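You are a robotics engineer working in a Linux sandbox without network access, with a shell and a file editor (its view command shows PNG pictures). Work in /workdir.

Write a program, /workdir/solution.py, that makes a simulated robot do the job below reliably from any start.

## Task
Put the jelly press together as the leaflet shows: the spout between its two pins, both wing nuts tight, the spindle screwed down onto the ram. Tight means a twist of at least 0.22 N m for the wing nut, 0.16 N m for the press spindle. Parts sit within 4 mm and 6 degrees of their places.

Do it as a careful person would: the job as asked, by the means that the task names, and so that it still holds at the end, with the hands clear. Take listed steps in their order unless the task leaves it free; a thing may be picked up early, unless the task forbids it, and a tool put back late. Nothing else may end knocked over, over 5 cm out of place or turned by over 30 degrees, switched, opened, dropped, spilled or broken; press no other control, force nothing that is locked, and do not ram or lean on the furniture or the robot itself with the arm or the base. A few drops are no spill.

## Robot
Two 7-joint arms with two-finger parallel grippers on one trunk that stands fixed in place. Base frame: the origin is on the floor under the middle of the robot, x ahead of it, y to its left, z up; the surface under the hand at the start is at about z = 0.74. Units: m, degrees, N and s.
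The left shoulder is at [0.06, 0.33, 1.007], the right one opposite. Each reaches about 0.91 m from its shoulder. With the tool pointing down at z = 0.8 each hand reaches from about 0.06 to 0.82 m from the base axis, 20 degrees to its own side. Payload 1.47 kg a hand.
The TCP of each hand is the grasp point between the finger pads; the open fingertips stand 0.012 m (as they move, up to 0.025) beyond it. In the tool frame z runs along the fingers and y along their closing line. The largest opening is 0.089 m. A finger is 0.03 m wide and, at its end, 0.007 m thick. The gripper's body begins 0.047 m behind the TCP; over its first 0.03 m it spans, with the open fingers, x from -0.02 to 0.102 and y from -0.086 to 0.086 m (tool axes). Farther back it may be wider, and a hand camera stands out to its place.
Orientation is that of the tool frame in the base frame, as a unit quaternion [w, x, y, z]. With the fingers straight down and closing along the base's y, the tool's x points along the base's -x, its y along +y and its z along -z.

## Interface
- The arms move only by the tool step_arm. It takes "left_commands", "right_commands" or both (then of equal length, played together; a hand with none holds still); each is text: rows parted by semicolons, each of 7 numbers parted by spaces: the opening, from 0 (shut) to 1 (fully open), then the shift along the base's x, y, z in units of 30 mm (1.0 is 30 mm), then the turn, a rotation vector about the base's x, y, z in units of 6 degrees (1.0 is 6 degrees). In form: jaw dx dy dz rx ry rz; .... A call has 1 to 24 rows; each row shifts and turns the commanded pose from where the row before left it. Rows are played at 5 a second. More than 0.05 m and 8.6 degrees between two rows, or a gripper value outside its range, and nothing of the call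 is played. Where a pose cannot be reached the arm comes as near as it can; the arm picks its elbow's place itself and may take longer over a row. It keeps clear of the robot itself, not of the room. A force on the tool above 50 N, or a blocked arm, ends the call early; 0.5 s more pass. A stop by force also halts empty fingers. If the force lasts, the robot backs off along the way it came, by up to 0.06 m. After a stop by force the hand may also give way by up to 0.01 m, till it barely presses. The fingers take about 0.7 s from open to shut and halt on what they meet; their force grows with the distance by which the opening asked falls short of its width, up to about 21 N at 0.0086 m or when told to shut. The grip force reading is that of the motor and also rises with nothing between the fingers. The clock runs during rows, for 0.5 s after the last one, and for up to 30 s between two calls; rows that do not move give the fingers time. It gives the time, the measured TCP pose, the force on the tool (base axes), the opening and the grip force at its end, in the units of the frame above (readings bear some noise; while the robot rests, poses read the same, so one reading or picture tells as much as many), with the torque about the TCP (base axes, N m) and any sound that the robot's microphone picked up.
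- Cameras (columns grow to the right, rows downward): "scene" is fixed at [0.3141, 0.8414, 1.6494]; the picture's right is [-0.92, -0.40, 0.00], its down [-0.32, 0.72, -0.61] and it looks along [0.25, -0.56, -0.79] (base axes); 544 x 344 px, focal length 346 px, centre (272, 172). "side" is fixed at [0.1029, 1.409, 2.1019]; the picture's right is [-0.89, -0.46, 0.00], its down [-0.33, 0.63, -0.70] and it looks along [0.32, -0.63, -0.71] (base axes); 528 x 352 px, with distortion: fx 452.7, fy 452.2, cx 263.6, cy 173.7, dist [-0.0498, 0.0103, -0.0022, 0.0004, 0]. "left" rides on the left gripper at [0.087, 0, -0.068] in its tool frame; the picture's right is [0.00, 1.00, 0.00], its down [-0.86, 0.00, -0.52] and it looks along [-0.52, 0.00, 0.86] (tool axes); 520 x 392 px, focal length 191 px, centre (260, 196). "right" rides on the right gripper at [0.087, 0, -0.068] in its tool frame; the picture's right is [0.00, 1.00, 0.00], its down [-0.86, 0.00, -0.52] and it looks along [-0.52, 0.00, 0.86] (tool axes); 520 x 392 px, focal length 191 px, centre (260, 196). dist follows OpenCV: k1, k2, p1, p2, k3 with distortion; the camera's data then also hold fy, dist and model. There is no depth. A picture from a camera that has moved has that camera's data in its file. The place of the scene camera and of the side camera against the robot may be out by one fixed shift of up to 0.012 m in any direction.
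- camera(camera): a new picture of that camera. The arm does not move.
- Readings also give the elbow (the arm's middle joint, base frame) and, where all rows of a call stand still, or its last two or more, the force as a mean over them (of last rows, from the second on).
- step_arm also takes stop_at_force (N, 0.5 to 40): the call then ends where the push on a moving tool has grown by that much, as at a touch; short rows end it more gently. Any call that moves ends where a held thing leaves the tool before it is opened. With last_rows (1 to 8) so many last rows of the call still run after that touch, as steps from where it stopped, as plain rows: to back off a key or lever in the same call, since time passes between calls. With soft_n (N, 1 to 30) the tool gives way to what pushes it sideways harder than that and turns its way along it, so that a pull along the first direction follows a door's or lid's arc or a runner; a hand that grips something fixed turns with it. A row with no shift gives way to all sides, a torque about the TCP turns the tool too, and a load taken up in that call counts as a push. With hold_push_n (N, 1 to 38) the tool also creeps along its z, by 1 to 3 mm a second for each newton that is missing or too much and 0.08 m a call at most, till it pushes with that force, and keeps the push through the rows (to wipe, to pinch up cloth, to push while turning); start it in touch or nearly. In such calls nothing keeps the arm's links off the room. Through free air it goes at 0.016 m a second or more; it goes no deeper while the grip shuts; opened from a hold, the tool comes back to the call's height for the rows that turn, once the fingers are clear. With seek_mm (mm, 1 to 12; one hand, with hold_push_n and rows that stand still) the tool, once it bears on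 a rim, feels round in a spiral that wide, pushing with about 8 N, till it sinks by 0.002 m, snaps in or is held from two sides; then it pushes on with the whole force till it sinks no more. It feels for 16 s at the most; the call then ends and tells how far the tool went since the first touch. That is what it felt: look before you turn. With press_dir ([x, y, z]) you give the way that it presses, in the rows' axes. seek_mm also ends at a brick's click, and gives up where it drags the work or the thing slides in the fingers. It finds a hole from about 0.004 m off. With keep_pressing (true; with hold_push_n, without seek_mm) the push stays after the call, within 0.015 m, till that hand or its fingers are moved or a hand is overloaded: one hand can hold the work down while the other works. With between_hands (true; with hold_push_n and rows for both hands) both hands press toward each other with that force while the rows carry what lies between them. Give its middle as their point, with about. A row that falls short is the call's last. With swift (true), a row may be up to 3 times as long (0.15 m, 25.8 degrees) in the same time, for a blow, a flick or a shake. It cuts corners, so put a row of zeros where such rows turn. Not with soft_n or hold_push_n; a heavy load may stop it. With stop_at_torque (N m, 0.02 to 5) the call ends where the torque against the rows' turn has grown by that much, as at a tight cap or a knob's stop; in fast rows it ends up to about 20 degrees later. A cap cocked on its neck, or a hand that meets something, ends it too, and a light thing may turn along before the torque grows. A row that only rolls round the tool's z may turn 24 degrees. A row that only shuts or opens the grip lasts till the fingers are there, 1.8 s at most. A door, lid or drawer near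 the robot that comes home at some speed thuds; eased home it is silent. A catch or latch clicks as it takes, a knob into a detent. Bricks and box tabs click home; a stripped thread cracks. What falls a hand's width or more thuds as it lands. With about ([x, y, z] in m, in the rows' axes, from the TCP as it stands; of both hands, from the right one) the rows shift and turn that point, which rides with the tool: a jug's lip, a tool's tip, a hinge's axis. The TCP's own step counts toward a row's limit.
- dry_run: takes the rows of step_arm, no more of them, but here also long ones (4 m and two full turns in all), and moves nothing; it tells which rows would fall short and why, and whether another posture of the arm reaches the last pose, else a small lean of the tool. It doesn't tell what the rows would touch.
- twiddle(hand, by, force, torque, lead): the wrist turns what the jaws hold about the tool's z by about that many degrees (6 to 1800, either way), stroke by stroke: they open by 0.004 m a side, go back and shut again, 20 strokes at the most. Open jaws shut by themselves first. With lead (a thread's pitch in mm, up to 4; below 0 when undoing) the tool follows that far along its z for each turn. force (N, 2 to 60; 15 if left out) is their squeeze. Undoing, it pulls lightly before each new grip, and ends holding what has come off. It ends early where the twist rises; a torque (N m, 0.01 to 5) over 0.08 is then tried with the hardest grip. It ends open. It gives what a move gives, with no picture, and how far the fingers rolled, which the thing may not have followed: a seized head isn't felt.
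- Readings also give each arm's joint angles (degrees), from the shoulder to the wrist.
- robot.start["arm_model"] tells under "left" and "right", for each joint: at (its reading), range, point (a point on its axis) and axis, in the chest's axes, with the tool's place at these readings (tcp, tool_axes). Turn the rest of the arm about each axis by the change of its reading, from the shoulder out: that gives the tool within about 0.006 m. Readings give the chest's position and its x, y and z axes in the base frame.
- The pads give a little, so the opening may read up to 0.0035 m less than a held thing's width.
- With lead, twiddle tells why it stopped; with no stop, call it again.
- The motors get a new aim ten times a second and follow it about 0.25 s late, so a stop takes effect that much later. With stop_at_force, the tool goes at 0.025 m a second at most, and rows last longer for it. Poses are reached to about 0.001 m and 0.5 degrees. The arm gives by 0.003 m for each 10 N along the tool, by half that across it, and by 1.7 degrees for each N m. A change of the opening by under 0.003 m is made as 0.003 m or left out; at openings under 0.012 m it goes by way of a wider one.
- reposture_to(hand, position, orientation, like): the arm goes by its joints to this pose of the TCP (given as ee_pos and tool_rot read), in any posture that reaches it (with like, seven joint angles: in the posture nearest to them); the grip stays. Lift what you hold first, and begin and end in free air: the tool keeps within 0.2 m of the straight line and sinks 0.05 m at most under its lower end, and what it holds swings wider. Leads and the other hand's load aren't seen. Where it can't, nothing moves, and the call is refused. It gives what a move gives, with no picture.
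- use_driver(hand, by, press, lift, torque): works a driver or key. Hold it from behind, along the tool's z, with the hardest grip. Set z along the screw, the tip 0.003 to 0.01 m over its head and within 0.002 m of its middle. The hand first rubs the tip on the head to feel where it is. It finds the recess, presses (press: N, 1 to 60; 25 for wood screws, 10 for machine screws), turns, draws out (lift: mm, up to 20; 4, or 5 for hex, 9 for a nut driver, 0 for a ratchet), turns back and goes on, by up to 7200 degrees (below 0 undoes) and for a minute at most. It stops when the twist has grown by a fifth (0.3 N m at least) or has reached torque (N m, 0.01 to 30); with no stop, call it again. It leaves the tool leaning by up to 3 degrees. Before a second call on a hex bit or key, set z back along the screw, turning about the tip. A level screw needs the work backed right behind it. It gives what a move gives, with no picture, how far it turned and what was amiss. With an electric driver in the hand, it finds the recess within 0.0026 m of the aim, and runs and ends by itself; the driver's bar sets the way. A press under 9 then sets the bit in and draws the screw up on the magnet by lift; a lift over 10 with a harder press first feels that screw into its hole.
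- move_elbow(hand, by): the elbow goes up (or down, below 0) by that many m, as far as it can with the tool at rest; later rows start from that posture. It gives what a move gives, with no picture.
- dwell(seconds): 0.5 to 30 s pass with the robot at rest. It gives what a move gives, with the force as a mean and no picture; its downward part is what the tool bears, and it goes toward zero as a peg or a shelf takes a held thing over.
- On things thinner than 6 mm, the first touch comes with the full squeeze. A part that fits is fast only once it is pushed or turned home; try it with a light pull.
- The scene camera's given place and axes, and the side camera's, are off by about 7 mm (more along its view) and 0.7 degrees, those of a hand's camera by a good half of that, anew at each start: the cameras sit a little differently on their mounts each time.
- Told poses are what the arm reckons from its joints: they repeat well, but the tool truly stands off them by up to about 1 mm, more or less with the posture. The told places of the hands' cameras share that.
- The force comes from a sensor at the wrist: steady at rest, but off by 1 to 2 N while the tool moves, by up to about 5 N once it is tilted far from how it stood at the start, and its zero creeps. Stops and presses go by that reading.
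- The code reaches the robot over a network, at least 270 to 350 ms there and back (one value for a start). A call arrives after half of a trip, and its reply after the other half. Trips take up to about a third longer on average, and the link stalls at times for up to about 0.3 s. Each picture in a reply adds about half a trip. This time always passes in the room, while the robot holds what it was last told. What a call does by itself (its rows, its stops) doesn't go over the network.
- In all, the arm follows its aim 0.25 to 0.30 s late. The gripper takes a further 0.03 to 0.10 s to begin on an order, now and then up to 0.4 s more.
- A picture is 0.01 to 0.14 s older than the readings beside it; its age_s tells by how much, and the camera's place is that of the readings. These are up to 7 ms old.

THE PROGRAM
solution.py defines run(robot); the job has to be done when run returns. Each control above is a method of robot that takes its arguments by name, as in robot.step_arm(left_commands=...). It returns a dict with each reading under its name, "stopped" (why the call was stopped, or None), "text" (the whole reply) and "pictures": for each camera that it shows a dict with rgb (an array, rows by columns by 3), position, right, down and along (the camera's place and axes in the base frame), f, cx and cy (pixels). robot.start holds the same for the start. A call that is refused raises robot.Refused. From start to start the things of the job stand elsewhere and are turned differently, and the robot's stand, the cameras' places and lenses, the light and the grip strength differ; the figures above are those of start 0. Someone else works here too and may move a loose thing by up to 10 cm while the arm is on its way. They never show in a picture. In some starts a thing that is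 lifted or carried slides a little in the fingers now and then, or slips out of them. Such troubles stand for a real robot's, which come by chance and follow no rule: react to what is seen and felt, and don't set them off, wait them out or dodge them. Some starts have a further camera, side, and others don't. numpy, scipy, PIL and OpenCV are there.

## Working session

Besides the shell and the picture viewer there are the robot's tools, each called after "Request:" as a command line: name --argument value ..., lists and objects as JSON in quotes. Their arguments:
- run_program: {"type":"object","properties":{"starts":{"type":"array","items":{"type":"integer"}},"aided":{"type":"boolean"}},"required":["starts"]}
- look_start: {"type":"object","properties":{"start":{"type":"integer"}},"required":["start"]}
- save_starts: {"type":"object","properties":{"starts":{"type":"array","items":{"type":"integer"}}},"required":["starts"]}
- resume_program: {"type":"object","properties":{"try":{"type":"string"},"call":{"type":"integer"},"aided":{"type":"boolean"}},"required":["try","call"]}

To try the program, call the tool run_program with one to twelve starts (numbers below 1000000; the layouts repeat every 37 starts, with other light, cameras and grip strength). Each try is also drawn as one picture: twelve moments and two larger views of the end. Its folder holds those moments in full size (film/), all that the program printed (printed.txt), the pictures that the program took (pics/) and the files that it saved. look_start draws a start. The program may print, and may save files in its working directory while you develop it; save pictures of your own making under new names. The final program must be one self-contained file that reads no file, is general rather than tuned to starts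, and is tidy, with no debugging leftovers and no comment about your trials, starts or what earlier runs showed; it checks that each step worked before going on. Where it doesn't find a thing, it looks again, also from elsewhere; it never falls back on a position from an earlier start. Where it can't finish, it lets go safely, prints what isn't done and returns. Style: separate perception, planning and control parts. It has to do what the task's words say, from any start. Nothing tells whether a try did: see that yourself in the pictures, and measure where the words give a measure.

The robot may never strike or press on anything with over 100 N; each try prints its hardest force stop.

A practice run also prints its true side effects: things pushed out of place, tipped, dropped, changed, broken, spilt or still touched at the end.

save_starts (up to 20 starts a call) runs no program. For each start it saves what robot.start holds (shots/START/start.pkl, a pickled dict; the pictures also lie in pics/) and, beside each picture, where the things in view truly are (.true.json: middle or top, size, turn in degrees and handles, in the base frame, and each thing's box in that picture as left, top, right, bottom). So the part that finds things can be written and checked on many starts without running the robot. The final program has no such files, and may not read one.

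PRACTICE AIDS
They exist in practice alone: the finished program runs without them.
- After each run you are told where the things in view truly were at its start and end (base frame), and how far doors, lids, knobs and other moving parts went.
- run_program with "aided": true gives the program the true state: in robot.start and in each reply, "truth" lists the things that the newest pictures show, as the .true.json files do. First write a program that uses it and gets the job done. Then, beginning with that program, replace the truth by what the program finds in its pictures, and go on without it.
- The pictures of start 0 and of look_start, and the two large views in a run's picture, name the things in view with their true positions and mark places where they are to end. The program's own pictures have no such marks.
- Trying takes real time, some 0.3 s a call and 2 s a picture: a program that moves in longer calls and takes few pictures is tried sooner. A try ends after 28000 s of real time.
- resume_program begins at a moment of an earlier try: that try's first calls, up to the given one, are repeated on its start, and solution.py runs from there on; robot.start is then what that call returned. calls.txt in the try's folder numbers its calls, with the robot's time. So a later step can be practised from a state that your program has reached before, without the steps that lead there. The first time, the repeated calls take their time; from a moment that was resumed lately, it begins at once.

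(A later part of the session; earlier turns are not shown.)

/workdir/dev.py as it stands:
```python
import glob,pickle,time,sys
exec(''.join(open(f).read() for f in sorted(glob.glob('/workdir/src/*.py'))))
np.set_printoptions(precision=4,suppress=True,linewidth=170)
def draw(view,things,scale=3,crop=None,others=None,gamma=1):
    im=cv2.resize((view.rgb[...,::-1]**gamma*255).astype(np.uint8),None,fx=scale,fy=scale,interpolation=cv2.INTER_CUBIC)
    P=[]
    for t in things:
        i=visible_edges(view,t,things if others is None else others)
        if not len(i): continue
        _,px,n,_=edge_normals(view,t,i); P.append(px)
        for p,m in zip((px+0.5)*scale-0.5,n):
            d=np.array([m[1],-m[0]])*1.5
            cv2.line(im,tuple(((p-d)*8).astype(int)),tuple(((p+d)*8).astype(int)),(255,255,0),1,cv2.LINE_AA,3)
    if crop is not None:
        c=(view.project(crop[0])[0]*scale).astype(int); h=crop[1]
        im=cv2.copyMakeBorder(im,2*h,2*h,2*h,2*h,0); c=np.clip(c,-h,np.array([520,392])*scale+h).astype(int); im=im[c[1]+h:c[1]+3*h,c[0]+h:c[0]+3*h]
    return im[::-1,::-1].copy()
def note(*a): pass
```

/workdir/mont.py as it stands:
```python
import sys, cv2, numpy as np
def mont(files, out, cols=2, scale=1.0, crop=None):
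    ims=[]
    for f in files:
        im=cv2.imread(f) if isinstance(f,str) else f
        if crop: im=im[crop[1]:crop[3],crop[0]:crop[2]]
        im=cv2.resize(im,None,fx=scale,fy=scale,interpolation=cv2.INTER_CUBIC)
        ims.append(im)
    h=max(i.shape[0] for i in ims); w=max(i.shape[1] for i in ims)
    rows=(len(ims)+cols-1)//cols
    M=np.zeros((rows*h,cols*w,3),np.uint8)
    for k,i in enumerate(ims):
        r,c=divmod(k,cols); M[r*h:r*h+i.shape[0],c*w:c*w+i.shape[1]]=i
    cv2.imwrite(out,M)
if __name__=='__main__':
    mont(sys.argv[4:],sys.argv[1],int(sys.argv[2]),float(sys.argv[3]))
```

```bash
cd /workdir && cat src/f_route.py src/g_grips.py src/g_views.py
```

```text
# =============================================================================================
# Planning: reach, clearance and routes
# =============================================================================================

LONGEST_ARM = 0.642       # from shoulder to wrist, with the elbow still a little bent
FLANGE = 0.247            # from the TCP back to the level of the wrist joint
WRIST_OFFSET = 0.076      # from the tool's axis to the wrist joint
ROW_SHIFT, ROW_TURN = 0.035, 8 * DEG
OVER_LOOSE_THINGS = TABLE + 0.115
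BERTH = 0.02              # clearance kept while crossing the table

Load = namedtuple("Load", "shape pose")               # a held part; its pose is in the tool's frame
Route = namedtuple("Route", "across down joints")


class Chain:
    """The joints of one arm."""

    def __init__(self, model, chest):
        self.zero, self.limits = np.radians(model["at"]), np.radians(model["range"])
        self.points = carry(chest, model["point"])
        self.axes = unit(np.array(model["axis"]) @ chest[:3, :3].T)
        self.shoulder = self.points[0]
        self.tool = chest @ shift(*model["tcp"])
        self.tool[:3, :3] = chest[:3, :3] @ np.array(model["tool_axes"]).T
        quarter, half = (np.array([turned_about(p, a * angle)
                                   for p, a in zip(self.points, self.axes)])
                         for angle in (np.pi / 2, np.pi))
        self.fixed = (np.eye(4) + half) / 2
        self.cosine, self.sine = np.eye(4) - self.fixed, quarter - self.fixed

    def forward(self, joints):
        """The tool's pose, and a point and the direction of each joint's axis."""
        angles = (joints - self.zero)[:, None, None]
        frames = np.array(list(itertools.accumulate(
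            self.fixed + np.cos(angles) * self.cosine + np.sin(angles) * self.sine, np.matmul)))
        points, axes = (np.einsum("nij,nj->ni", frames[:, :3, :3], v)
                        for v in (self.points, self.axes))
        return frames[-1] @ self.tool, points + frames[:, :3, 3], axes

    def solve(self, joints, tool, moving=np.ones(7), rounds=12):
        """The joints that the least motion leads to for this pose, or None."""
        for _ in range(rounds):
            now, points, axes = self.forward(joints)
            error = np.r_[origin(tool) - origin(now), turn_vector(tool @ inverse(now))]
            if norm(error) < 1e-3:
                inside = np.all(np.abs(joints - self.limits.mean(1))
                                < np.ptp(self.limits, axis=1) / 2 - 3 * DEG)
                return joints if inside else None
            slopes = np.hstack([np.cross(axes, origin(now) - points), axes]) * moving[:, None]
            step = slopes @ np.linalg.solve(slopes.T @ slopes + 1e-4 * np.eye(6), error)
            joints = joints + step * min(1, 0.3 / np.abs(step).max())
        return None

    def elbow_up(self, tool):
        """The joints for a pose with the upper arm not rolled, or None."""
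        guess = np.radians([0, 10, 0, 100, 0, 90, 0])
        guess[0] = azimuth(origin(tool) - self.shoulder) * self.axes[0, 2]
        return self.solve(guess, tool, np.arange(7) != 2, 40)

    def stretch(self, tools):
        """About how far the wrist stands from the shoulder at each pose."""
        axis = tools[..., :3, 2]
        back = self.shoulder - tools[..., :3, 3] + FLANGE * axis
        along = np.sum(back * axis, -1)
        return np.hypot(along, norm(back - along[..., None] * axis) - WRIST_OFFSET)

    def wrist_angle(self, tools):
        """About how far the last joint is turned from the middle of its range at each pose."""
        side, axis = tools[..., :3, 0], tools[..., :3, 2]
        level = side + (axis - Z) * side[..., 2:] / (1.0001 - axis[..., 2:])
        out = tools[..., :3, 3] - self.shoulder
        return wrap(np.arctan2(level[..., 1], level[..., 0]) - np.arctan2(out[..., 1], out[..., 0]))

    def effort(self, tools):
        """How awkward each pose is for the arm; infinite if it is out of reach."""
        lean, stretch, wrist = lean_of(tools), self.stretch(tools), abs(self.wrist_angle(tools))
        cost = lean + 10 * np.maximum(stretch - 0.61, 0) + np.maximum(wrist - 125 * DEG, 0)
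        return np.where((lean < 58 * DEG) & (stretch < LONGEST_ARM) & (wrist < 155 * DEG),
                        cost, np.inf)

    def pulled_in(self, tool):
        """The pose, drawn level toward the shoulder till it is within reach."""
        inward = unit((self.shoulder - origin(tool)) * (1, 1, 0))
        for _ in range(20):
            excess = self.stretch(tool) - LONGEST_ARM
            if excess < 0.1 * MM:
                break
            tool = shift(*inward * excess) @ tool
        return tool

    def balls(self, joints):
        """Middles of balls that cover the links; the first ones cover the column."""
        tool, points, _ = self.forward(joints)
        bones = [self.shoulder - 0.26 * Z, *points[[0, 2, 3, 4]],
                 origin(tool) - FLANGE * tool[:3, 2]]
        return np.vstack([np.linspace(a, b, n) for a, b, n in
                          zip(bones, bones[1:], (7, 7, 2, 9, 3))])


class Room:
    """What a moving hand must keep clear of: points on things, and balls on the robot."""

    LINK = 0.06

    def __init__(self, points, robot_balls=()):
        self.points = np.reshape(points, (-1, 3))
        self.balls = np.reshape(robot_balls, (-1, 3))
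        self.tree = cKDTree(self.points)

    def gap(self, shape, pose, enough=BERTH):
        """The clearance of a body from the things, the table aside."""
        near = self.tree.query_ball_point(carry(pose, shape.middle), shape.radius + enough,
                                          return_sorted=False)
        gap = shape.gap(carry(inverse(pose), self.points[near]), enough)
        return min(gap, shape.gap(carry(inverse(pose), self.balls), enough + self.LINK) - self.LINK)

    def hand_gap(self, tool, opening, load=None, enough=BERTH):
        gap = self.gap(gripper(opening), tool, enough)
        return min(gap, self.gap(load.shape, tool @ load.pose, enough)) if load else gap

    def links_clear(self, balls):
        """Whether an arm's moving links are clear of the table, the things and the robot."""
        balls = balls[14:]
        others = norm(balls[:, None] - self.balls[7:]).min(initial=1) - 2 * self.LINK
        things = self.tree.query(balls, distance_upper_bound=0.1)[0].min() - self.LINK
        return min(others, things, balls[:, 2].min() - self.LINK - TABLE) > 0.005


def lowest(tool, opening, load=None):
    """The height of the lowest point of a hand and what it holds."""
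    low = carry(tool, gripper(opening).corners)[:, 2].min()
    return min(low, carry(tool @ load.pose, load.shape.corners)[:, 2].min()) if load else low


def glide(start, end, spin=None, when=(0, 1), step=ROW_SHIFT):
    """Tool poses along a line, turning by spin about the vertical over a part of the way."""
    (yaw, lean), (last_yaw, last_lean) = yaw_and_lean(start), yaw_and_lean(end)
    spin = wrap(last_yaw - yaw) if spin is None else spin
    moves = norm(origin(end) - origin(start)) / step
    turns = 1.05 * np.hypot(spin, norm(last_lean - lean)) / ROW_TURN
    knots = np.unique([0, *when, 1])
    poses = []
    for a, b in zip(knots, knots[1:]):
        count = max(moves * (b - a), turns if a == when[0] else 0, 1e-6)
        for t in np.linspace(a, b, int(np.ceil(count)) + 1)[1:]:
            share = np.interp(t, when, (0, 1))
            poses.append(tool_pose(origin(start) + t * (origin(end) - origin(start)),
                                   yaw + share * spin, lean + share * (last_lean - lean)))
    return poses


def follow(chain, joints, poses, room):
    """The joints at the end of a way, or None if the arm can't go it."""
    for pose in poses:
        joints = chain.solve(joints, pose)
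        if joints is None or not room.links_clear(chain.balls(joints)):
            return None
    return joints


def find_route(chain, joints, start, goal, room, opening, load=None):
    """A route that leads up, across and down to the goal; or None."""
    def column(foot, height):
        line = glide(foot, raised(foot, height - foot[2, 3]), step=0.02)
        return [foot] + [chain.pulled_in(pose) for pose in line]

    def clear(poses, margin):
        return all(room.hand_gap(pose, opening, load, margin + MM) >= margin for pose in poses)

    margins = [min(most, room.hand_gap(end, opening, load) - slack)
               for end, most, slack in ((start, 0, 2 * MM), (goal, 3 * MM, 0.7 * MM))]
    base = max(end[2, 3] + max(0, OVER_LOOSE_THINGS - lowest(end, opening, load))
               for end in (start, goal))
    spin = wrap(yaw_and_lean(goal)[0] - yaw_and_lean(start)[0])
    for height in base + np.array([0, 0.02, 0.045, 0.07, 0.1, 0.14, 0.18, 0.23]):
        up, down = column(start, height), column(goal, height)[::-1]
        if not (clear(up, margins[0]) and clear(down, margins[1])):
            continue
        for way, when in itertools.product((spin, spin - np.copysign(2 * np.pi, spin)),
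                                           ((0, 1), (0.5, 1), (0, 0.5))):
            across = [chain.pulled_in(pose) for pose in glide(up[-1], down[0], way, when)]
            if min(lowest(pose, opening, load) for pose in across) < OVER_LOOSE_THINGS - 0.01:
                continue
            if clear(across, BERTH - MM):
                end = follow(chain, joints, up[1:] + across + down[1:], room)
                if end is not None:
                    return Route(up[1:] + across, down[1:], end)
    return None


# =============================================================================================
# Planning: grips, seats and transfers
# =============================================================================================

# Where a part can be pinched: a point between the pads, the closing line, the part's width there
# and how far below the point the fingers reach.
Pinch = namedtuple("Pinch", "point axis width depth price")
Grip = namedtuple("Grip", "pose width price")         # the tool's pose is in the part's frame
Take = namedtuple("Take", "hand thing grip opening")


def pinches(point, axis, width, depth, price=0.0, degrees=(0,)):
    return [Pinch(carry(turn(Z * angle * DEG), MM * np.array(point)),
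                  carry(turn(Z * angle * DEG), axis), width * MM, depth * MM, price)
            for angle in degrees]


SIDES, ROUND_ABOUT = range(0, 360, 40), range(0, 180, 15)
PINCHES = {
    "pan": pinches((89.4, 0, 13), X, 6, 8.8, 0, range(40, 321, 20)),
    "ring": (pinches((56, 0, 13), X, 24, 11, 0, SIDES)
             + pinches((56, 0, 13), X, 24, 3.5, 0.2, SIDES)),
    "stave": (pinches((0, 0, 66), Y, 11.8, 11) + pinches((0, 0, 66), X, 30.6, 5, 0.05)
              + pinches((0, 0, 87), Y, 6, 8, 0.2) + pinches((0, 0, 87), X, 27, 8, 0.2)
              + pinches((0, 0, 48), Y, 11.8, 11, 0.1) + pinches((0, 0, 48), X, 30.6, 5, 0.1)),
    "hoop": (pinches((62.2, 0, 12), X, 4.4, 10, 0, SIDES)
             + pinches((62.2, 0, 12), X, 4.4, 3.5, 0.2, SIDES)),
    "ram": (pinches((0, 0, 80), X, 31.2, 14, 0, ROUND_ABOUT)
            + pinches((0, 0, 88), X, 31.2, 14, 0.2, ROUND_ABOUT)),
    "yoke": pinches((0, 0, 8), Y, 34.8, 7),
    "washer": (pinches((0, 0, 2), X, 21.8, 4, 0, ROUND_ABOUT)
               + pinches((0, 0, 2), X, 21.8, 1.3, 0.2, ROUND_ABOUT)),
    "nut": pinches((0, 0, 17), Y, 3.4, 4) + pinches((0, 0, 17), X, 44.4, 2, 0.3),
    "spindle": (pinches((0, 0, 67.3), Y, 48, 8, 0, (0, 60, 120))
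                + pinches((0, 0, 67.3), X, 51.8, 12, 0.2, (0, 60, 120))),
}


def grips(kind, pose):
    """The grips on a part in a pose, from above or leaning about the closing line."""
    found = []
    for pinch in PINCHES[kind]:
        point, axis = carry(pose, pinch.point), pose[:3, :3] @ pinch.axis
        if abs(axis[2]) > 0.45:
            continue
        down = unit(axis[2] * axis - Z)
        aside = np.cross(axis, down)
        for lean, flip in itertools.product(np.radians([0, 20, -20, 35, -35, 45, -45, 55, -55]), (1, -1)):
            along, corner = np.cos(lean) * down + np.sin(lean) * aside, 0.015 * np.sin(lean)
            tip = point + (pinch.depth - abs(corner)) * down + corner * aside
            tool = shift(*tip - finger_length(pinch.width) * along)
            tool[:3, :3] = np.c_[np.cross(flip * axis, along), flip * axis, along]
            found.append(Grip(inverse(pose) @ tool, pinch.width, pinch.price))
    return found


# How a part goes in: its height over its seat when it may first touch, and when it is let go.
Fitting = namedtuple("Fitting", "entry release")
FITTINGS = {
    "pan": Fitting(11 * MM, 0), "ring": Fitting(8 * MM, 0), "stave": Fitting(14 * MM, 0),
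    "hoop": Fitting(18 * MM, 10.5 * MM), "ram": Fitting(81.3 * MM, 0), "yoke": Fitting(30 * MM, 0),
    "washer": Fitting(14 * MM, 3 * MM), "nut": Fitting(0, 0), "spindle": Fitting(0, 0),
}


class Seat(namedtuple("Seat", "base local entry release")):
    """A place for a part, in the frame of the thing that takes it, or on the table."""

    @property
    def pose(self):
        return self.base.pose @ self.local if self.base else self.local


def free_seats(world, kind):
    """The next place for a part of a kind, in each of the turns that it may have there."""
    stand, = world.every("stand")
    base = {"ring": "pan", "stave": "ring", "hoop": "ring", "ram": "ring", "spindle": "yoke"}
    base = world.fitted(base[kind])[0] if kind in base else stand
    spots = {
        "pan": [place(0, 0, PLATE, -90 * DEG)],
        "ring": [shift(z=4 * MM)],
        "stave": [turn(Z * NINTH * k) @ place(SOCKET, 0, 4 * MM, 90 * DEG) for k in range(9)],
        "hoop": [shift(z=81.5 * MM)],
        "ram": [shift(z=18 * MM)],
        "yoke": [shift(z=POST_TOP)],
        "washer": [shift(x, 0, POST_TOP + 16 * MM) for x in (POST, -POST)],
        "nut": [shift(x, 0, STUD_TOP) for x in (POST, -POST)],
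        "spindle": [shift(z=22 * MM)],
    }[kind]
    spots = [spot for spot in spots if all(
        norm((origin(base.pose @ spot) - origin(other.pose))[:2]) > 0.015
        for other in world.fitted(kind))]
    spot = max(spots, key=lambda spot: abs(origin(inverse(stand.pose) @ base.pose @ spot)[0]))
    turns = 12 if kind in ("ram", "washer", "nut", "spindle") else KINDS[kind].symmetry
    return [Seat(base, spot @ turn(Z * 2 * np.pi * k / turns), *FITTINGS[kind])
            for k in range(turns)]


def cheapest(options, extra):
    """Go through (least cost, option) pairs by their full cost, finding extra costs as needed."""
    waiting = []
    for count, (least, option) in enumerate(sorted(options, key=lambda pair: pair[0])):
        while waiting and waiting[0][0] <= least:
            yield heapq.heappop(waiting)[2]
        cost = least + extra(*option)
        if cost < np.inf:
            heapq.heappush(waiting, (cost, count, option))
    yield from (option for *_, option in sorted(waiting))


def crowding(gap):
    return np.inf if gap < 0.6 * MM else max(0.0, 1 - gap / (6 * MM)) ** 2


def column_gap(room, tool, opening, height=0.06):
    """The clearance of a hand that comes straight down to a pose."""
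    gap = lowest(tool, opening) - TABLE + 5.3 * MM
    if gap < 5.3 * MM:
        return 0
    for lift in np.arange(0, height + MM, 0.015):
        gap = min(gap, room.gap(gripper(opening), raised(tool, lift), 6 * MM))
        if gap < 0:
            break
    return gap


def approach(rooms, thing, grip):
    """The opening with which to come down on a thing, and the cost of how close that is."""
    tool, options = thing.pose @ grip.pose, []
    if gripper(grip.width + 3 * MM).gap(carry(inverse(grip.pose), thing.shape.cloud), MM) < 0:
        return 0, np.inf
    for margin in (11 * MM, 7 * MM, 4 * MM):
        opening = max(grip.width + 2 * margin, 0.013)
        cost = crowding(column_gap(rooms[thing], tool, opening)) + 2 * crowding(margin - MM)
        cost += 9 * (column_gap(Room(thing.cloud), raised(tool, MM), opening, 0.02) < 0.6 * MM)
        options.append((cost, -opening))
        if cost == 0:
            break
    cost, opening = min(options)
    sight = np.linspace(origin(raised(tool, 0.03) @ CAMERA_ON_TOOL), thing.middle, 30)[:-4]
    hidden = rooms[thing].tree.query(sight, distance_upper_bound=6 * MM)[0].min() < np.inf
    return -opening, cost + 0.3 * hidden if cost < 9 else np.inf


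def parting(grip):
    """The opening with which a part is let go."""
    return max(grip.width + 7 * MM, 0.013)


class Planner:
    """Chooses the hand, the grip and the place for each move of a part."""

    def __init__(self, world, chains):
        self.world, self.chains = world, chains

    def room(self, *without, balls=()):
        clouds = [thing.cloud for thing in self.world.besides(*without)]
        return Room(np.vstack([np.zeros((0, 3))] + clouds), balls)

    def transfers(self, things, seats, most_lean, prices=0):
        """Takes, each with a seat, by which a thing gets to one of the seats; the best first."""
        rooms = {thing: self.room(thing) for thing in things}
        goals, options = np.array([seat.pose for seat in seats]), []
        lifts = np.array([shift(z=seat.entry + 5 * MM) for seat in seats])
        for thing in things:
            for grip, (hand, chain) in itertools.product(grips(thing.kind, thing.pose),
                                                         self.chains.items()):
                pick, puts = chain.effort(thing.pose @ grip.pose), goals @ grip.pose
                if pick < np.inf:
                    costs = pick + grip.price + chain.effort(lifts @ puts) + prices
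                    costs += 0.3 * norm(goals[:, :3, 3] - origin(thing.pose))
                    costs[lean_of(puts) > most_lean] = np.inf
                    options += [(costs[i], (hand, thing, grip, seats[i]))
                                for i in np.argsort(costs)[:6] if costs[i] < np.inf]
        approaches = {}

        def extra(hand, thing, grip, seat):
            if id(grip) not in approaches:
                approaches[id(grip)] = approach(rooms, thing, grip)
            if approaches[id(grip)][1] == np.inf:
                return np.inf
            tool = raised(seat.pose, seat.release) @ grip.pose
            return approaches[id(grip)][1] + crowding(column_gap(rooms[thing], tool, parting(grip)))

        for hand, thing, grip, seat in cheapest(options, extra):
            yield Take(hand, thing, grip, approaches[id(grip)][0]), seat

    def direct(self, kind):
        """Transfers of a loose part of a kind straight to its seat."""
        return self.transfers(self.world.loose(kind), free_seats(self.world, kind), 3 * DEG)

    def relays(self, thing):
        """Transfers of a part to where it stands upright and can be taken to its seat."""
        kind, shape = thing.kind, thing.shape
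        finals = np.array([seat.pose for seat in free_seats(self.world, kind)])
        seats, prices = self.resting_places(thing)
        if not seats:
            return []
        goals, onward = np.array([seat.pose for seat in seats]), np.full(len(seats), np.inf)
        for grip, chain in itertools.product(grips(kind, np.eye(4)), self.chains.values()):
            if lean_of(grip.pose) < 3 * DEG:
                onward = np.minimum(onward, chain.effort(goals @ grip.pose)
                                    + chain.effort(finals @ grip.pose).min())
        return self.transfers([thing], seats, np.pi, prices + onward)

    def resting_places(self, thing):
        """Seats where a part can stand for a while, and the cost of how crowded each is."""
        if thing.kind == "spindle":
            seats = [Seat(board, SPINDLE_SEAT @ turn(Z * k * 15 * DEG), 24 * MM, 0)
                     for board in self.world.every("board") for k in range(24)]
            return seats, np.zeros(len(seats))
        outline = self.world.outline
        cells = grid(outline.min(0), outline.max(0), 0.025).reshape(-1, 3)
        extent = norm(thing.shape.corners[:, :2]).max()
        points = np.vstack([other.cloud for other in self.world.besides(thing)])
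        gaps = cKDTree(points[:, :2]).query(cells[:, :2])[0] - extent
        edge = depth_inside(outline, cells) - extent
        reach = np.max([norm(cells - chain.shoulder) for chain in self.chains.values()], 0)
        prices = 8 * np.maximum(0.07 - gaps, 0) + 8 * np.maximum(0.07 - edge, 0)
        usable = np.flatnonzero((gaps > 0.015) & (edge > 0.02) & (reach < 1.15))
        angles = np.arange(0, 360, 20) * DEG
        return ([Seat(None, place(*cells[i], angle), 0, 0) for i in usable for angle in angles],
                np.repeat(prices[usable], len(angles)))


# =============================================================================================
# Planning: where to look from
# =============================================================================================

SURVEY_HEIGHT = TABLE + 0.32


def coverage(view, cells):
    """How well a view shows each cell from each of four sides."""
    sight = view.eye - cells
    sides = np.array([X, Y, -X, -Y])
    facing = np.maximum(unit(sight * (1, 1, 0)) @ sides.T, 0) ** 2
    sharpness = np.minimum(0.42 / norm(sight), 1.1) ** 3
    return facing * (sharpness * view.shows(cells))[:, None]


def next_views(chains, views, cells, outline, count, least_gain):
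    """The hands and tool poses whose pictures would add the most to what is seen of the cells."""
    options = []
    for hand, chain in chains.items():
        for radius, bearing, facing in itertools.product(
                (0.32, 0.42, 0.52, 0.62), np.arange(-120, 121, 15) * DEG,
                np.arange(45, 316, 45) * DEG):
            point = chain.shoulder * (1, 1, 0) + radius * heading(bearing) + SURVEY_HEIGHT * Z
            own_side = point[1] * np.sign(chain.shoulder[1]) > -0.1
            if own_side and -0.06 < depth_inside(outline, point):
                tool = tool_pose(point, bearing + facing)
                options.append((hand, tool, coverage(views[0].imagined(tool), cells)))
    covered, chosen = sum(coverage(view, cells) for view in views), []
    while options and len(chosen) < count:
        gains = [np.mean(np.exp(-2 * covered) * (1 - np.exp(-2 * more))) for *_, more in options]
        if max(gains) < least_gain:
            break
        hand, tool, more = options.pop(int(np.argmax(gains)))
        covered = covered + more
        chosen.append((hand, tool))
    return chosen


def views_round(chains, point, height, count):
    """Hands and tool poses that show a point from several sides, with the camera over it."""
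    chosen = []
    for yaw in np.arange(count) * 2 * np.pi / count:
        options = []
        for (hand, chain), turned in itertools.product(chains.items(), np.radians([0, 25, -25])):
            tool = chain.pulled_in(tool_pose(point * (1, 1, 0) + height * Z
                                             - 0.02 * heading(yaw + turned), yaw + turned))
            aside = norm((origin(tool) - point)[:2])
            if abs(chain.wrist_angle(tool)) < 150 * DEG:
                options.append((aside + 0.05 * abs(turned) + 0.1 * chain.stretch(tool), hand, tool))
        chosen += [option[1:] for option in sorted(options, key=lambda option: option[0])[:1]]
    return chosen
```

```bash
cd /workdir && cat src/h_arm.py src/i_hands.py src/j_job.py; cat e3.py ed.py off.py
```

```text
# =============================================================================================
# Control: one arm's motions and touches
# =============================================================================================


class Trouble(Exception):
    """A step did not work out; the text says which and how."""


class Lost(Trouble):
    """A thing is not where it was believed to be."""

    def __init__(self, thing, how="is not where it was"):
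        super().__init__(f"the {thing.kind} {how}")
        self.thing = thing


def read_pose(reply, hand):
    w, *axis = unit(reply[hand + "_tool_rot"])
    angle = wrap(2 * np.arctan2(norm(axis), w))
    return shift(*reply[hand + "_ee_pos"]) @ turn(unit(axis) * angle)


def step_between(start, end):
    return np.r_[origin(end) - origin(start), turn_vector(end @ inverse(start))]


STILL = np.zeros(6)


class Arm:
    """One arm with its gripper and camera."""

    def __init__(self, robot, hand):
        self.robot, self.hand = robot, hand
        chest = shift(*robot.start["chest position"])
        chest[:3, :3] = np.array(robot.start["chest axes"]).T
        self.chain = Chain(robot.start["arm_model"][hand], chest)
        self.lens, self.held, self.load = Lens(), None, None
        self.bias = np.zeros(3)
        self.read(robot.start)
        self.jaw = self.opening

    def read(self, reply):
        self.reply = reply
        self.stand_at(shift(*self.bias) @ read_pose(reply, self.hand))
        self.joints = np.radians(reply[self.hand + "_joint angles"])
        self.opening = reply[self.hand + "_grip_width"]
        self.force = np.array(reply[self.hand + "_contact_force"])
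        self.torque = np.array(reply[self.hand + "_ft_torque"])

    def stand_at(self, tool):
        self.tool = tool
        if self.held:
            self.held.pose = tool @ self.load.pose

    def hold(self, thing):
        """Take it that a thing, or nothing, now rides with the tool."""
        self.held = thing
        self.load = thing and Load(thing.shape, inverse(self.tool) @ thing.pose)

    def rows(self, steps, **options):
        """Play steps, each a shift and a rotation vector; tell why they were stopped, if so."""
        text = "; ".join(" ".join(f"{value:.4f}" for value in (
            np.clip(self.jaw / WIDEST, 0, 1), *step[:3] / 0.03, *step[3:] / (6 * DEG)))
            for step in np.reshape(steps, (-1, 6)))
        self.read(self.robot.step_arm(**{self.hand + "_commands": text}, **options))
        stopped, thing = self.reply["stopped"], self.held
        if thing and (self.opening < 0.8 * MM or "left the tool" in str(stopped)):
            self.hold(None)
            raise Lost(thing, "slipped out of the fingers")
        return stopped

    def travel(self, poses):
        """Go through poses in free air."""
        while poses:
            chunk, poses = [self.tool] + poses[:22], poses[22:]
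            steps = [step_between(a, b) for a, b in zip(chunk, chunk[1:])]
            stopped = self.rows(steps + [STILL] * (not poses))
            distance, angle = apart(self.tool, chunk[-1])
            if stopped or distance > 0.008 or angle > 3 * DEG:
                raise Trouble(f"the {self.hand} arm did not arrive ({stopped or 'fell short'})")

    def nudge(self, step, pace=0.02, **options):
        """Shift and turn by a step, in rows no longer than the pace, and come to rest."""
        step = np.r_[step, STILL][:6]
        count = int(np.clip(np.ceil(max(norm(step[:3]) / pace, norm(step[3:]) / (4 * DEG))), 1, 22))
        return self.rows([step / count] * count + [STILL] * 2, **options)

    def move(self, goal, pace=0.02, **options):
        return self.nudge(step_between(self.tool, goal), pace, **options)

    def reposture(self, joints):
        """Go by the joints to another posture with the same pose of the tool."""
        try:
            self.read(self.robot.reposture_to(
                hand=self.hand, position=self.reply[self.hand + "_ee_pos"],
                orientation=self.reply[self.hand + "_tool_rot"], like=np.degrees(joints).tolist()))
        except self.robot.Refused:
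            self.read(self.robot.move_elbow(hand=self.hand, by=0.2))

    def set_jaw(self, opening):
        self.jaw = opening
        self.rows([STILL] * 3)

    def look(self):
        """A picture; from here on the tool's pose is reckoned as its camera tells it."""
        picture = self.robot.camera(camera=self.hand)["pictures"][self.hand]
        view = View(picture, self.lens, self.opening)
        self.bias = self.bias + origin(view.tool) - origin(self.tool)
        self.stand_at(view.tool)
        return view


# =============================================================================================
# Control: looking, taking and putting
# =============================================================================================


# Offsets to try when a part doesn't go in, in units of its clearance.
FEELERS = [np.zeros(2)] + [radius * heading(angle * DEG)[:2] for radius, angles in (
    (1, (90, 270, 0, 180)), (1.5, (45, 135, 225, 315)), (2, (0, 180, 90, 270)),
    (2.5, (30, 150, 210, 330)), (3, (0, 180, 90, 270, 60, 120, 240, 300))) for angle in angles]


class Hands:
    """Both arms, at work among the things of a world."""

    def __init__(self, robot):
        self.world = World()
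        self.arms = {hand: Arm(robot, hand) for hand in HANDS}
        self.chains = {hand: arm.chain for hand, arm in self.arms.items()}
        self.planner = Planner(self.world, self.chains)
        self.parked = set()

    def room(self, arm, *without):
        return self.planner.room(arm.held, *without, balls=arm.chain.balls(arm.joints)[:7])

    def route(self, arm, goal):
        return find_route(arm.chain, arm.joints, arm.tool, goal, self.room(arm),
                          max(arm.opening, arm.jaw), arm.load)

    def go(self, arm, goal, stay_above=False):
        route = self.route(arm, goal)
        if route is None:
            raise Trouble(f"the {arm.hand} hand finds no clear way")
        arm.travel(route.across + route.down * (not stay_above))

    def relax(self, arm):
        """Undo the roll that the upper arm has gathered, with the hand high and empty."""
        if abs(arm.joints[2]) > 35 * DEG and not arm.held:
            self.go(arm, arm.chain.pulled_in(raised(arm.tool, max(SURVEY_HEIGHT - arm.tool[2, 3], 0))))
            joints = arm.chain.elbow_up(arm.tool)
            if joints is not None:
                arm.reposture(joints)
                note("relaxed", arm.hand, np.degrees(arm.joints).round())

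    def park(self, arm):
        if arm.hand not in self.parked:
            side = np.sign(arm.chain.shoulder[1])
            self.relax(arm)
            self.go(arm, tool_pose((0.3, side * 0.55, SURVEY_HEIGHT + 0.02), side * 130 * DEG))
            self.relax(arm)
            self.parked.add(arm.hand)

    def use(self, hand):
        """One arm, with the other out of its way."""
        for other in self.arms.values():
            if other.hand != hand:
                self.park(other)
        self.parked.discard(hand)
        return self.arms[hand]

    def tour(self, stops):
        """Pictures from some hands and poses, in a handy order."""
        def detour(stop):
            hand, tool = stop
            return 9 * (hand in self.parked) + np.dot(apart(self.arms[hand].tool, tool), (1, 0.2))

        views, stops = [], list(stops)
        while stops:
            hand, tool = stops.pop(np.argmin([detour(stop) for stop in stops]))
            arm = self.use(hand)
            self.relax(arm)
            arm.jaw = arm.jaw if arm.held else WIDEST
            route = self.route(arm, tool)
            if route:
                arm.travel(route.across + route.down)
                views.append(arm.look())
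        return views

    def survey(self, views):
        """Pictures that, with the given ones, show all of the table that is within reach."""
        for count in (6, 9):
            outline = self.world.outline = table_outline(views)
            if outline is None:
                raise Trouble("the table is not in sight")
            cells = grid(outline.min(0), outline.max(0), 0.04)
            near = np.min([norm(cells - chain.shoulder) for chain in self.chains.values()], 0) < 0.97
            cells = cells[near & (depth_inside(outline, cells) > 0)]
            views = views + self.tour(next_views(self.chains, views, cells, outline, count, 0.012))
        self.world.outline = table_outline(views)
        return views

    def look(self, arm):
        """A picture, against which the pose of a held part is checked."""
        view = arm.look()
        if arm.held:
            self.world.check_in_hand(arm.held, view)
            arm.hold(arm.held)
        return view

    def choose(self, transfers):
        """The first of some transfers for which the arm finds its way; or None."""
        for arm in self.arms.values():
            self.relax(arm)
        for take, seat in itertools.islice(transfers, 12):
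            arm, tool = self.arms[take.hand], take.thing.pose @ take.grip.pose
            load = Load(take.thing.shape, inverse(take.grip.pose))
            room = self.room(arm, take.thing)
            there = find_route(arm.chain, arm.joints, arm.tool, tool, room, take.opening)
            goal = raised(seat.pose, seat.entry + 4 * MM) @ take.grip.pose
            if there and find_route(arm.chain, there.joints, tool, goal, room, take.grip.width, load):
                return take, seat
            note("no route for", take.hand, take.thing.kind, "there" if not there else "on", origin(tool), yaw_and_lean(tool)[0] / DEG, lean_of(tool) / DEG)
        return None

    def take(self, take):
        """Pick a thing up and lift it clear of what it rested on."""
        arm, thing, grip = self.use(take.hand), take.thing, take.grip
        note("TAKE", take.hand, thing.kind, thing.middle, "lean", lean_of(thing.pose @ grip.pose) / DEG, "width", grip.width, "opening", take.opening)
        arm.jaw = take.opening
        above = thing.cloud[:, 2].max() + 0.012 - lowest(thing.pose @ grip.pose, take.opening)
        for stay_above in (True, False):
            goal = arm.chain.pulled_in(raised(thing.pose @ grip.pose, above))
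            self.go(arm, goal, stay_above)
            if not self.world.confirm(thing, self.look(arm)):
                raise Lost(thing)
        goal = thing.pose @ grip.pose
        arm.move(arm.chain.pulled_in(raised(goal, above - 0.004)))
        if arm.move(goal, 0.005, stop_at_force=6) and apart(arm.tool, goal)[0] > 2.5 * MM:
            arm.nudge(Z * above)
            raise Lost(thing)
        arm.set_jaw(0)
        if not -5 * MM < arm.opening - grip.width < 2.5 * MM:
            arm.set_jaw(take.opening)
            arm.nudge(Z * above)
            raise Lost(thing)
        centring = carry(inverse(arm.tool), origin(goal))[1] * arm.tool[:3, 1]
        thing.pose = shift(*-centring) @ thing.pose
        arm.hold(thing)
        arm.move(arm.chain.pulled_in(raised(arm.tool, 0.03)), 0.005)
        self.look(arm)
        return arm

    def aim(self, arm, seat, height):
        """The tool's pose at which its load stands at a height over a seat."""
        return raised(seat.pose, height) @ inverse(arm.load.pose)

    def sight(self, arm, seat):
        """Fit the load and the seat's base to one picture."""
        view = self.look(arm)
        focus = origin(seat.pose) if arm.held.kind in SMALL else None
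        if seat.base and not self.world.confirm(seat.base, view, FLAT + UPWARD, focus):
            note("BASE NOT CONFIRMED")
        note("   off", carry(inverse(seat.pose), origin(arm.held.pose)) / MM, turn_vector(inverse(seat.pose) @ arm.held.pose) / DEG)

    def hover(self, arm, seat):
        """Bring the load to just over the place where it may first touch its seat."""
        self.go(arm, self.aim(arm, seat, seat.entry + 8 * MM), stay_above=True)
        self.sight(arm, seat)
        for height in (20 * MM, 4 * MM):
            for _ in range(3):
                goal = self.aim(arm, seat, seat.entry + height)
                rise = max(arm.tool[2, 3] - goal[2, 3], 0)
                arm.move(arm.chain.pulled_in(raised(goal, rise)))
                if not arm.move(arm.chain.pulled_in(goal), 0.005, stop_at_force=4):
                    break
                arm.nudge(Z * 15 * MM)
                self.sight(arm, seat)
            else:
                raise Trouble(f"something is in the way of the {arm.held.kind}")
            self.sight(arm, seat)
        arm.move(self.aim(arm, seat, seat.entry + 4 * MM), stop_at_force=4)

    def put(self, arm, seat):
        """Bring the load onto a seat, feeling for the way in with light touches, and let it go."""
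        def height():
            return arm.held.pose[2, 3] - seat.pose[2, 3] - seat.release

        self.hover(arm, seat)
        over = self.aim(arm, seat, seat.entry + 3 * MM)
        for offset in FEELERS:
            if any(offset):
                arm.nudge(Z * 2.5 * MM)
                arm.move(raised(over, arm.tool[2, 3] - over[2, 3]) @ shift(*offset * 0.7 * MM))
            arm.nudge(-Z * (height() + 4 * MM * (not seat.release)), 0.0015, stop_at_force=4)
            note("LEFT", height() / MM)
            if not seat.entry or height() < (seat.entry - seat.release) / 2:
                return self.let_go(arm)
        raise Trouble(f"the {arm.held.kind} does not go in")

    def let_go(self, arm):
        thing = arm.held
        arm.hold(None)
        arm.set_jaw(max(arm.opening + 9 * MM, 0.013))
        above = thing.cloud[:, 2].max() + 0.01 - lowest(arm.tool, arm.opening)
        arm.move(arm.chain.pulled_in(raised(arm.tool, max(above, 0.01))), 0.008)


# =============================================================================================
# The job
# =============================================================================================

ORDER = ("pan", "ring", "stave", "hoop", "ram", "yoke", "washer", "nut", "spindle")


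class Job(Hands):
    def begin(self, start):
        views = [View(start["pictures"][hand], arm.lens, arm.opening)
                 for hand, arm in self.arms.items()]
        for arm in self.arms.values():
            arm.move(raised(arm.tool, max(SURVEY_HEIGHT - arm.tool[2, 3], 0)))
        self.world.chart(self.survey(views), [arm.lens for arm in self.arms.values()])

    def look_round(self, point, kinds, height=TABLE + 0.24, count=3, radius=0.15):
        region = grown(point[:2], radius)
        self.world.take_stock(self.tour(views_round(self.chains, point, height, count)), region, kinds)

    def fit_one(self, kind):
        for _ in range(8):
            checkpoint(self, kind)
            try:
                if self.try_fit(kind):
                    return
            except Lost as lost:
                note("LOST", lost)
                self.world.things.remove(lost.thing)
                self.look_round(lost.thing.middle, (kind,))
        raise Trouble(f"the {kind} is not fitted")

    def try_fit(self, kind):
        plan = self.choose(self.planner.direct(kind))
        if plan:
            take, seat = plan
            arm = self.take(take)
            self.put(arm, seat)
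            thing = take.thing
            thing.pose = raised(thing.pose, seat.pose[2, 3] - thing.pose[2, 3])
            ok = self.world.confirm(thing, arm.look(), LOOSE * 0.2)
            note("SEATED", kind, ok, carry(inverse(seat.pose), origin(thing.pose)) / MM, turn_vector(inverse(seat.pose) @ thing.pose) / DEG)
            thing.pose = seat.pose if kind in ('stave', 'washer') else place(*origin(thing.pose)[:2], seat.pose[2, 3], yaw_of(thing.pose))
            thing.fitted = True
            return True
        for thing in self.world.loose(kind):
            plan = self.choose(self.planner.relays(thing))
            if plan:
                take, seat = plan
                note("RELAY to", origin(seat.pose), yaw_of(seat.pose) / DEG)
                self.put(self.take(take), seat)
                thing.pose = place(*origin(thing.pose)[:2], seat.pose[2, 3], yaw_of(thing.pose))
                return False
        raise Trouble(f"no way to move the {kind}")

    def finish(self):
        try:
            for kind in ORDER[:7]:
                while len(self.world.fitted(kind)) < KINDS[kind].count:
                    self.fit_one(kind)
            board = self.world.every("board")[0]
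            self.look_round(carry(board.pose, (-0.07, 0, 0)), ("nut",), TABLE + 0.1, 4, 0.1)
            checkpoint(self, "end")
        except Trouble as trouble:
            print("Not done:", trouble)
            note("TROUBLE", trouble)


def run(robot):
    job = Job(robot)
    job.begin(robot.start)
    job.finish()

def experiment(robot):
    job = restore(robot, "012_start117", 61)
    w = job.world
    for kind in ("yoke", "washer", "washer"):
        job.fit_one(kind)
    board = w.every("board")[0]
    job.look_round(carry(board.pose, (-0.07, 0, 0)), ("nut",), TABLE + 0.1, 4, 0.1)
    checkpoint(job, "end")
def sub(f,a,b,n=1):
    f='/workdir/'+f; s=open(f).read(); assert s.count(a)>=1,(f,a); open(f,'w').write(s.replace(a,b,n))
def between(f,a,b,new):
    f='/workdir/'+f; s=open(f).read(); i=s.index(a); j=s.index(b,i+1) if b else len(s); open(f,'w').write(s[:i]+new+s[j:])
"""offline restore of a checkpoint"""
import os,sys
os.makedirs('/tmp/off',exist_ok=True); os.chdir('/tmp/off')
import glob
exec(''.join(open(f).read() for f in sorted(glob.glob('/workdir/src/*.py')))+open('/workdir/devtail.py').read())
def note(*a): print(" ".join("%.3f" % x if isinstance(x, float) else str(x) for x in a).replace("np.float64", "").replace("array", ""))
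class Fake:
    Refused=Exception; start=None
def load(run,call):
    run=os.path.basename(sorted(glob.glob('/workdir/runs/%s*'%run))[0])
    return restore(Fake(),run,call)
```

```bash
cd /workdir && ls runs | tail -30; ls runs/022_start42 | head -50; cat sm.sh lg.sh show.py
```

```text
010_start114
010_start117
010_start119
010_start123
010_start126
010_start134
010_start137
010_start142
010_start143
010_start145
010_start147
011_start117
011_start142
012_start117
013_start117
014_start117
015_start117
016_start117
017_start117
018_start117
019_start117
020_start38
020_start39
020_start41
020_start42
021_start38
021_start42
021_start44
021_start46
022_start42
calls.txt
ck_428.pkl
ck_477.pkl
film
film.png
log.txt
pics
printed.txt
solution.py
v_434.pkl
v_436.pkl
v_441.pkl
v_445.pkl
v_448.pkl
v_451.pkl
v_462.pkl
v_465.pkl
v_470.pkl
v_475.pkl
v_477.pkl
#!/bin/bash
# sm.sh run [pattern]
for r in /workdir/runs/$1*; do echo "== $(basename $r) $(tail -1 $r/calls.txt)"; grep -E "${2:-SEATED|LOST|TROUBLE|MOVED|NOT CONF|RELAY|found nut}" $r/log.txt | sed 's/ [0-9]*s\]/]/; s/  */ /g; s/\[ /[/g' | python3 -c "
import sys,re
for l in sys.stdin: print(re.sub(r'(\d\.\d\d)\d+',r'\1',l.rstrip())[:${3:-120}])"; done
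#!/bin/bash
# lg.sh run from to
awk -v a=$2 -v b=$3 '{n=substr($1,2)+0} n>=a && n<=b' $(ls -d /workdir/runs/$1* | head -1)/log.txt | sed 's/ [0-9]*s\]/]/; s/  */ /g; s/\[ /[/g' | cut -c1-${4:-170}
"""show.py run call[,call..] [scale] [crop half px] [kind]: the program's pictures with the beliefs at the next look overlaid"""
from dev import *
from mont import mont
import os
def getview(run,c):
    d='/workdir/runs/'+run; m=pickle.load(open(f'{d}/v_{c}.pkl','rb'))
    L=Lens(); L.error=m['lens']; t=m['told']
    v=View(dict(rgb=cv2.imdecode(m['png'],1)[...,::-1],f=m['focal'],cx=m['centre'][0]+.5,cy=m['centre'][1]+.5,right=t[:3,0],down=t[:3,1],along=t[:3,2],position=t[:3,3]),L,m['opening'])
    return v,[Thing(k,p) for k,p in m.get('after',m['things'])]
if __name__=='__main__':
    run=sys.argv[1]; sc=float(sys.argv[3]) if len(sys.argv)>3 else 1.5; h=int(sys.argv[4]) if len(sys.argv)>4 else 0; ims=[]
    for c in sys.argv[2].split(','):
        v,K=getview(run,int(c.rstrip('r')))
        if v is None: continue
        tip=carry(v.tool,(0,0,float(sys.argv[5]) if len(sys.argv)>5 else 0.04))
        ims.append(draw(v,[] if c.endswith('r') else K,sc,(tip,h) if h else None))
    mont(ims,'v/a.png',max(1,min(len(ims),int(1900/ims[0].shape[1]))),1)
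```

View /workdir/start0/pics/000_scene.png

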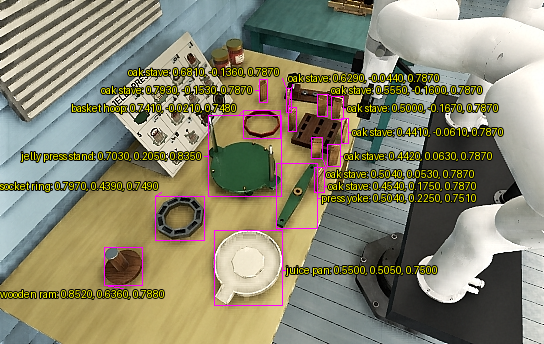

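```bash
cd /workdir && ls runs/022_start42/film runs/022_start42/pics | head -40; ./lg.sh 022_start42 440 480 200 | tail -50; cat dev.py
```

```text
runs/022_start42/film:
00_0s.png
01_25s.png
02_71s.png
03_129s.png
04_186s.png
05_237s.png
06_332s.png
07_413s.png
08_573s.png
09_710s.png
10_929s.png
11_1027s.png

runs/022_start42/pics:
477_left.json
477_left.png
484_left.json
484_left.png
486_left.json
486_left.png
491_left.json
491_left.png
495_left.json
495_left.png
498_left.json
498_left.png
501_left.json
501_left.png
513_left.json
513_left.png
516_left.json
516_left.png
521_right.json
521_right.png
526_right.json
526_right.png
528_right.json
528_right.png
[440] . l 9x[0. 0. 30. 0. 0. 0.] p [542.9 -150. 811.6] F [0.4, 0.0, -0.2] T [0.0, 0.04, 0.0] w22.0 g28 
[441] inhand washer 0.570 0.590 [-0. -0. -0.1] [0. -0. -0.] 
[442] . l 22x[5.5 185.8 171.2 0.4 0.3 98.5] p [547.9 36.2 982.8] F [0.3, 0.8, -0.4] T [-0.11, 0.02, 0.0] w22.0 g28 
[443] . l 22x[12.1 311.7 -0. 0.9 -0.2 166.4] p [559.4 347.6 982.2] F [0.1, 0.0, -0.4] T [0.01, 0.03, 0.0] w22.0 g28 
[444] . l 2x[1.1 14.5 0.6 -0. 0.3 7.8] p [560.6 361.8 983.5] F [0.2, -0.1, -0.3] T [0.0, 0.01, 0.0] w22.0 g28 
[445] inhand washer 0.550 0.570 [-0. -0. -0.1] [-0. 0. 0.] 
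[445] confirm stand 0.330 [-0.079 -0.067 0. ] 0.340 [-0.343 -0.052 -0.169] [0. 0. 0.404]
[445] off [0.424 0.294 42.677] [-0.275 -0.269 0.093]
[446] . l 3x[-0.4 0.3 0. 0.3 -0.3 -0.1] p [560.1 362.4 983.2] F [0.1, -0.2, -0.3] T [0.03, -0.01, -0.01] w22.0 g28 
[447] . l 4x[0.1 -0.3 -8.4 -0. 0.2 -0.1] {'stop_at_force': 4} p [560.3 362.5 974.5] F [0.2, 0.0, -0.1] T [0.01, 0.01, 0.0] w22.0 g28 
[448] inhand washer 0.560 0.580 [-0. -0. -0.1] [-0. 0. 0.] 
[448] confirm stand 0.320 [-0.036 -0.13 0. ] 0.320 [0.045 -0.036 -0.055] [0. 0. 0.649]
[448] off [-0.302 0.114 33.942] [-0.033 0.388 -0.006]
[449] . l 3x[-0.1 -0.1 0. -0.4 -0.1 0. ] p [560.2 362.6 974.7] F [0.2, 0.1, -0.1] T [0.0, 0.01, -0.01] w22.0 g28 
[450] . l 6x[-0. -0.2 -16.1 0.1 0.2 0.4] {'stop_at_force': 4} p [560.2 362.3 958.6] F [0.2, -0.2, 0.0] T [0.04, 0.03, -0.01] w22.0 g28 
[451] inhand washer 0.600 0.610 [-0. -0. -0.] [-0. 0. -0.] 
[451] confirm stand 0.370 [-0.009 -0.056 0. ] 0.400 [-0.372 -0.279 0.009] [0. 0. 0.327]
[451] off [-0.009 -0.11 18.042] [-0.227 -0.257 -0.002]
[452] . l 3x[0. -0.1 -0. 0.3 -0.2 0. ] {'stop_at_force': 4} p [560.2 362.1 958.7] F [0.2, -0.1, 0.1] T [0.02, 0.02, 0.0] w22.0 g28 
[453] . l 13x[0. 0. -15.1 0. 0. 0. ] {'stop_at_force': 4} p [560. 362.2 954.1] F [-0.3, 0.2, -0.1] T [-0.01, 0.0, -0.01] w22.0 g28 stopped in row 6 (left hand): the force on the tool changed by as muc
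[453] LEFT 10.546
[454] . l 3x[0. 0. 2.5 0. 0. 0. ] p [560.1 361. 956.9] F [0.5, 0.2, -0.1] T [-0.01, 0.05, 0.0] w22.0 g29 
[455] . l 3x[0.8 1.2 -0. -0.4 -0.1 -0. ] p [560.9 362.4 956.7] F [0.3, 0.2, 0.0] T [-0.03, 0.02, -0.01] w22.0 g28 
[456] . l 11x[0. 0. -13.1 0. 0. 0. ] {'stop_at_force': 4} p [560.4 362.3 954.9] F [-0.5, 0.4, 0.2] T [-0.02, 0.02, -0.01] w22.0 g28 stopped in row 4 (left hand): the force on the tool changed by as mu
[456] LEFT 11.343
[457] . l 3x[0. 0. 2.5 0. 0. 0. ] p [561. 362.4 957.4] F [0.3, 0.2, -0.2] T [-0.02, 0.03, -0.01] w22.0 g28 
[458] . l 3x[-1.5 -0.2 0. 0.1 0.2 -0. ] p [559.6 362.9 957.4] F [0.2, -0.2, -0.2] T [0.05, 0.02, 0.0] w22.0 g28 
[459] . l 12x[0. 0. -13.8 0. 0. 0. ] {'stop_at_force': 4} p [559.7 363. 944. ] F [0.2, 0.0, 0.0] T [0.02, 0.02, 0.01] w22.0 g28 
[459] LEFT 0.442
[460] . l 3x[0. 0. 0. 0. 0. 0.] p [559.7 363. 944. ] F [0.1, 0.1, 0.1] T [0.0, 0.01, 0.01] w30.8 g0 
[461] . l 4x[0. 0. 13.6 0. 0. 0. ] p [559.3 362.9 957. ] F [0.2, 0.1, 0.0] T [-0.01, 0.01, -0.01] w30.8 g0 
[462] confirm washer 0.580 [0.018 -0.038 0.008] 0.700 [0.166 -0.597 -0.392] [-0.479 -0.455 0.157]
[462] SEATED washer True [-0.13 -0.439 -0.391] [0.174 -0.718 0.188]
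[463] . l 22x[-89.6 -299.2 0. -0.8 -0.4 -158.9] p [469.3 63.9 957. ] F [0.3, 0.0, 0.0] T [0.02, 0.02, -0.01] w88.8 g0 
[464] . l 22x[-63.6 -214. -117.1 -0.3 -0. -113.5] p [405.2 -149.1 840.2] F [0.4, 0.0, 0.1] T [0.01, 0.04, 0.0] w88.8 g0 
[466] . l 22x[-50. 332.8 239.8 0.1 -0.2 61.9] p [354.5 184.2 1080.2] F [0.3, 0.0, 0.1] T [0.01, 0.03, 0.0] w88.8 g0 
[467] . l 13x[-54.2 365.5 -0.2 0.1 -0.1 68. ] p [300.9 549.8 1080. ] F [0.2, 0.0, 0.1] T [-0.01, 0.01, -0.01] w88.8 g0 
[468] . r 22x[126. 420.5 -159.3 -0. -0.2 40.5] p [425.4 -130.3 919.9] F [0.0, -0.2, 0.4] T [0.04, 0.04, 0.0] w88.8 g0 
[469] . r 5x[-0.2 0.1 -79.9 0.3 -0.2 0. ] p [425.3 -130.3 839.9] F [-0.3, -0.3, 0.2] T [0.05, 0.0, 0.0] w88.8 g0 
[471] . r 14x[0. 0. 220. 0. 0. 0.] p [425.4 -131. 1059.7] F [-0.3, -0.5, 0.3] T [0.09, -0.01, 0.0] w88.8 g0 
[472] . r reposture_to {'position': [0.4254, -0.131, 1.0597], 'orientation': [-0.001, 0.707, 0.707, 0.001], 'like': [28.48865013707133, -12.3648656893718, 0.0, 114.77730014392893, 0.1467143075610487, 
[472] relaxed right [28. -12. 0. 115. 0. 78. -62.]
[473] . r 22x[19.4 -18.7 -165.1 -0.3 0.1 -90. ] p [444.4 -150.1 895.1] F [-0.2, -0.3, 0.7] T [0.06, 0.01, -0.01] w88.8 g0 
[474] . r 4x[0.7 0.1 -55.2 0. -0.1 0. ] p [445.2 -149.8 839.5] F [-0.1, -0.7, 0.5] T [0.12, 0.02, -0.01] w88.8 g0 
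[476] . r 17x[-20.1 -20.4 0.2 -0.1 -0.1 -90. ] p [424.9 -170.9 840.3] F [-0.5, -0.2, 0.6] T [0.04, -0.04, -0.01] w88.8 g0 
[477] found nut [((0.68), ([0.45 , -0.15 , 0.758]), 0), ((0.58), ([0.387, -0.039, 0.744]), 98), ((0.52), ([0.348, -0.161, 0.747]), 98)]
[477] CHECKPOINT end
import glob,pickle,time,sys
exec(''.join(open(f).read() for f in sorted(glob.glob('/workdir/src/*.py'))))
np.set_printoptions(precision=4,suppress=True,linewidth=170)
def draw(view,things,scale=3,crop=None,others=None,gamma=1):
    im=cv2.resize((view.rgb[...,::-1]**gamma*255).astype(np.uint8),None,fx=scale,fy=scale,interpolation=cv2.INTER_CUBIC)
    P=[]
    for t in things:
        i=visible_edges(view,t,things if others is None else others)
        if not len(i): continue
        _,px,n,_=edge_normals(view,t,i); P.append(px)
        for p,m in zip((px+0.5)*scale-0.5,n):
            d=np.array([m[1],-m[0]])*1.5
            cv2.line(im,tuple(((p-d)*8).astype(int)),tuple(((p+d)*8).astype(int)),(255,255,0),1,cv2.LINE_AA,3)
    if crop is not None:
        c=(view.project(crop[0])[0]*scale).astype(int); h=crop[1]
        im=cv2.copyMakeBorder(im,2*h,2*h,2*h,2*h,0); c=np.clip(c,-h,np.array([520,392])*scale+h).astype(int); im=im[c[1]+h:c[1]+3*h,c[0]+h:c[0]+3*h]
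    return im[::-1,::-1].copy()
def note(*a): pass
```

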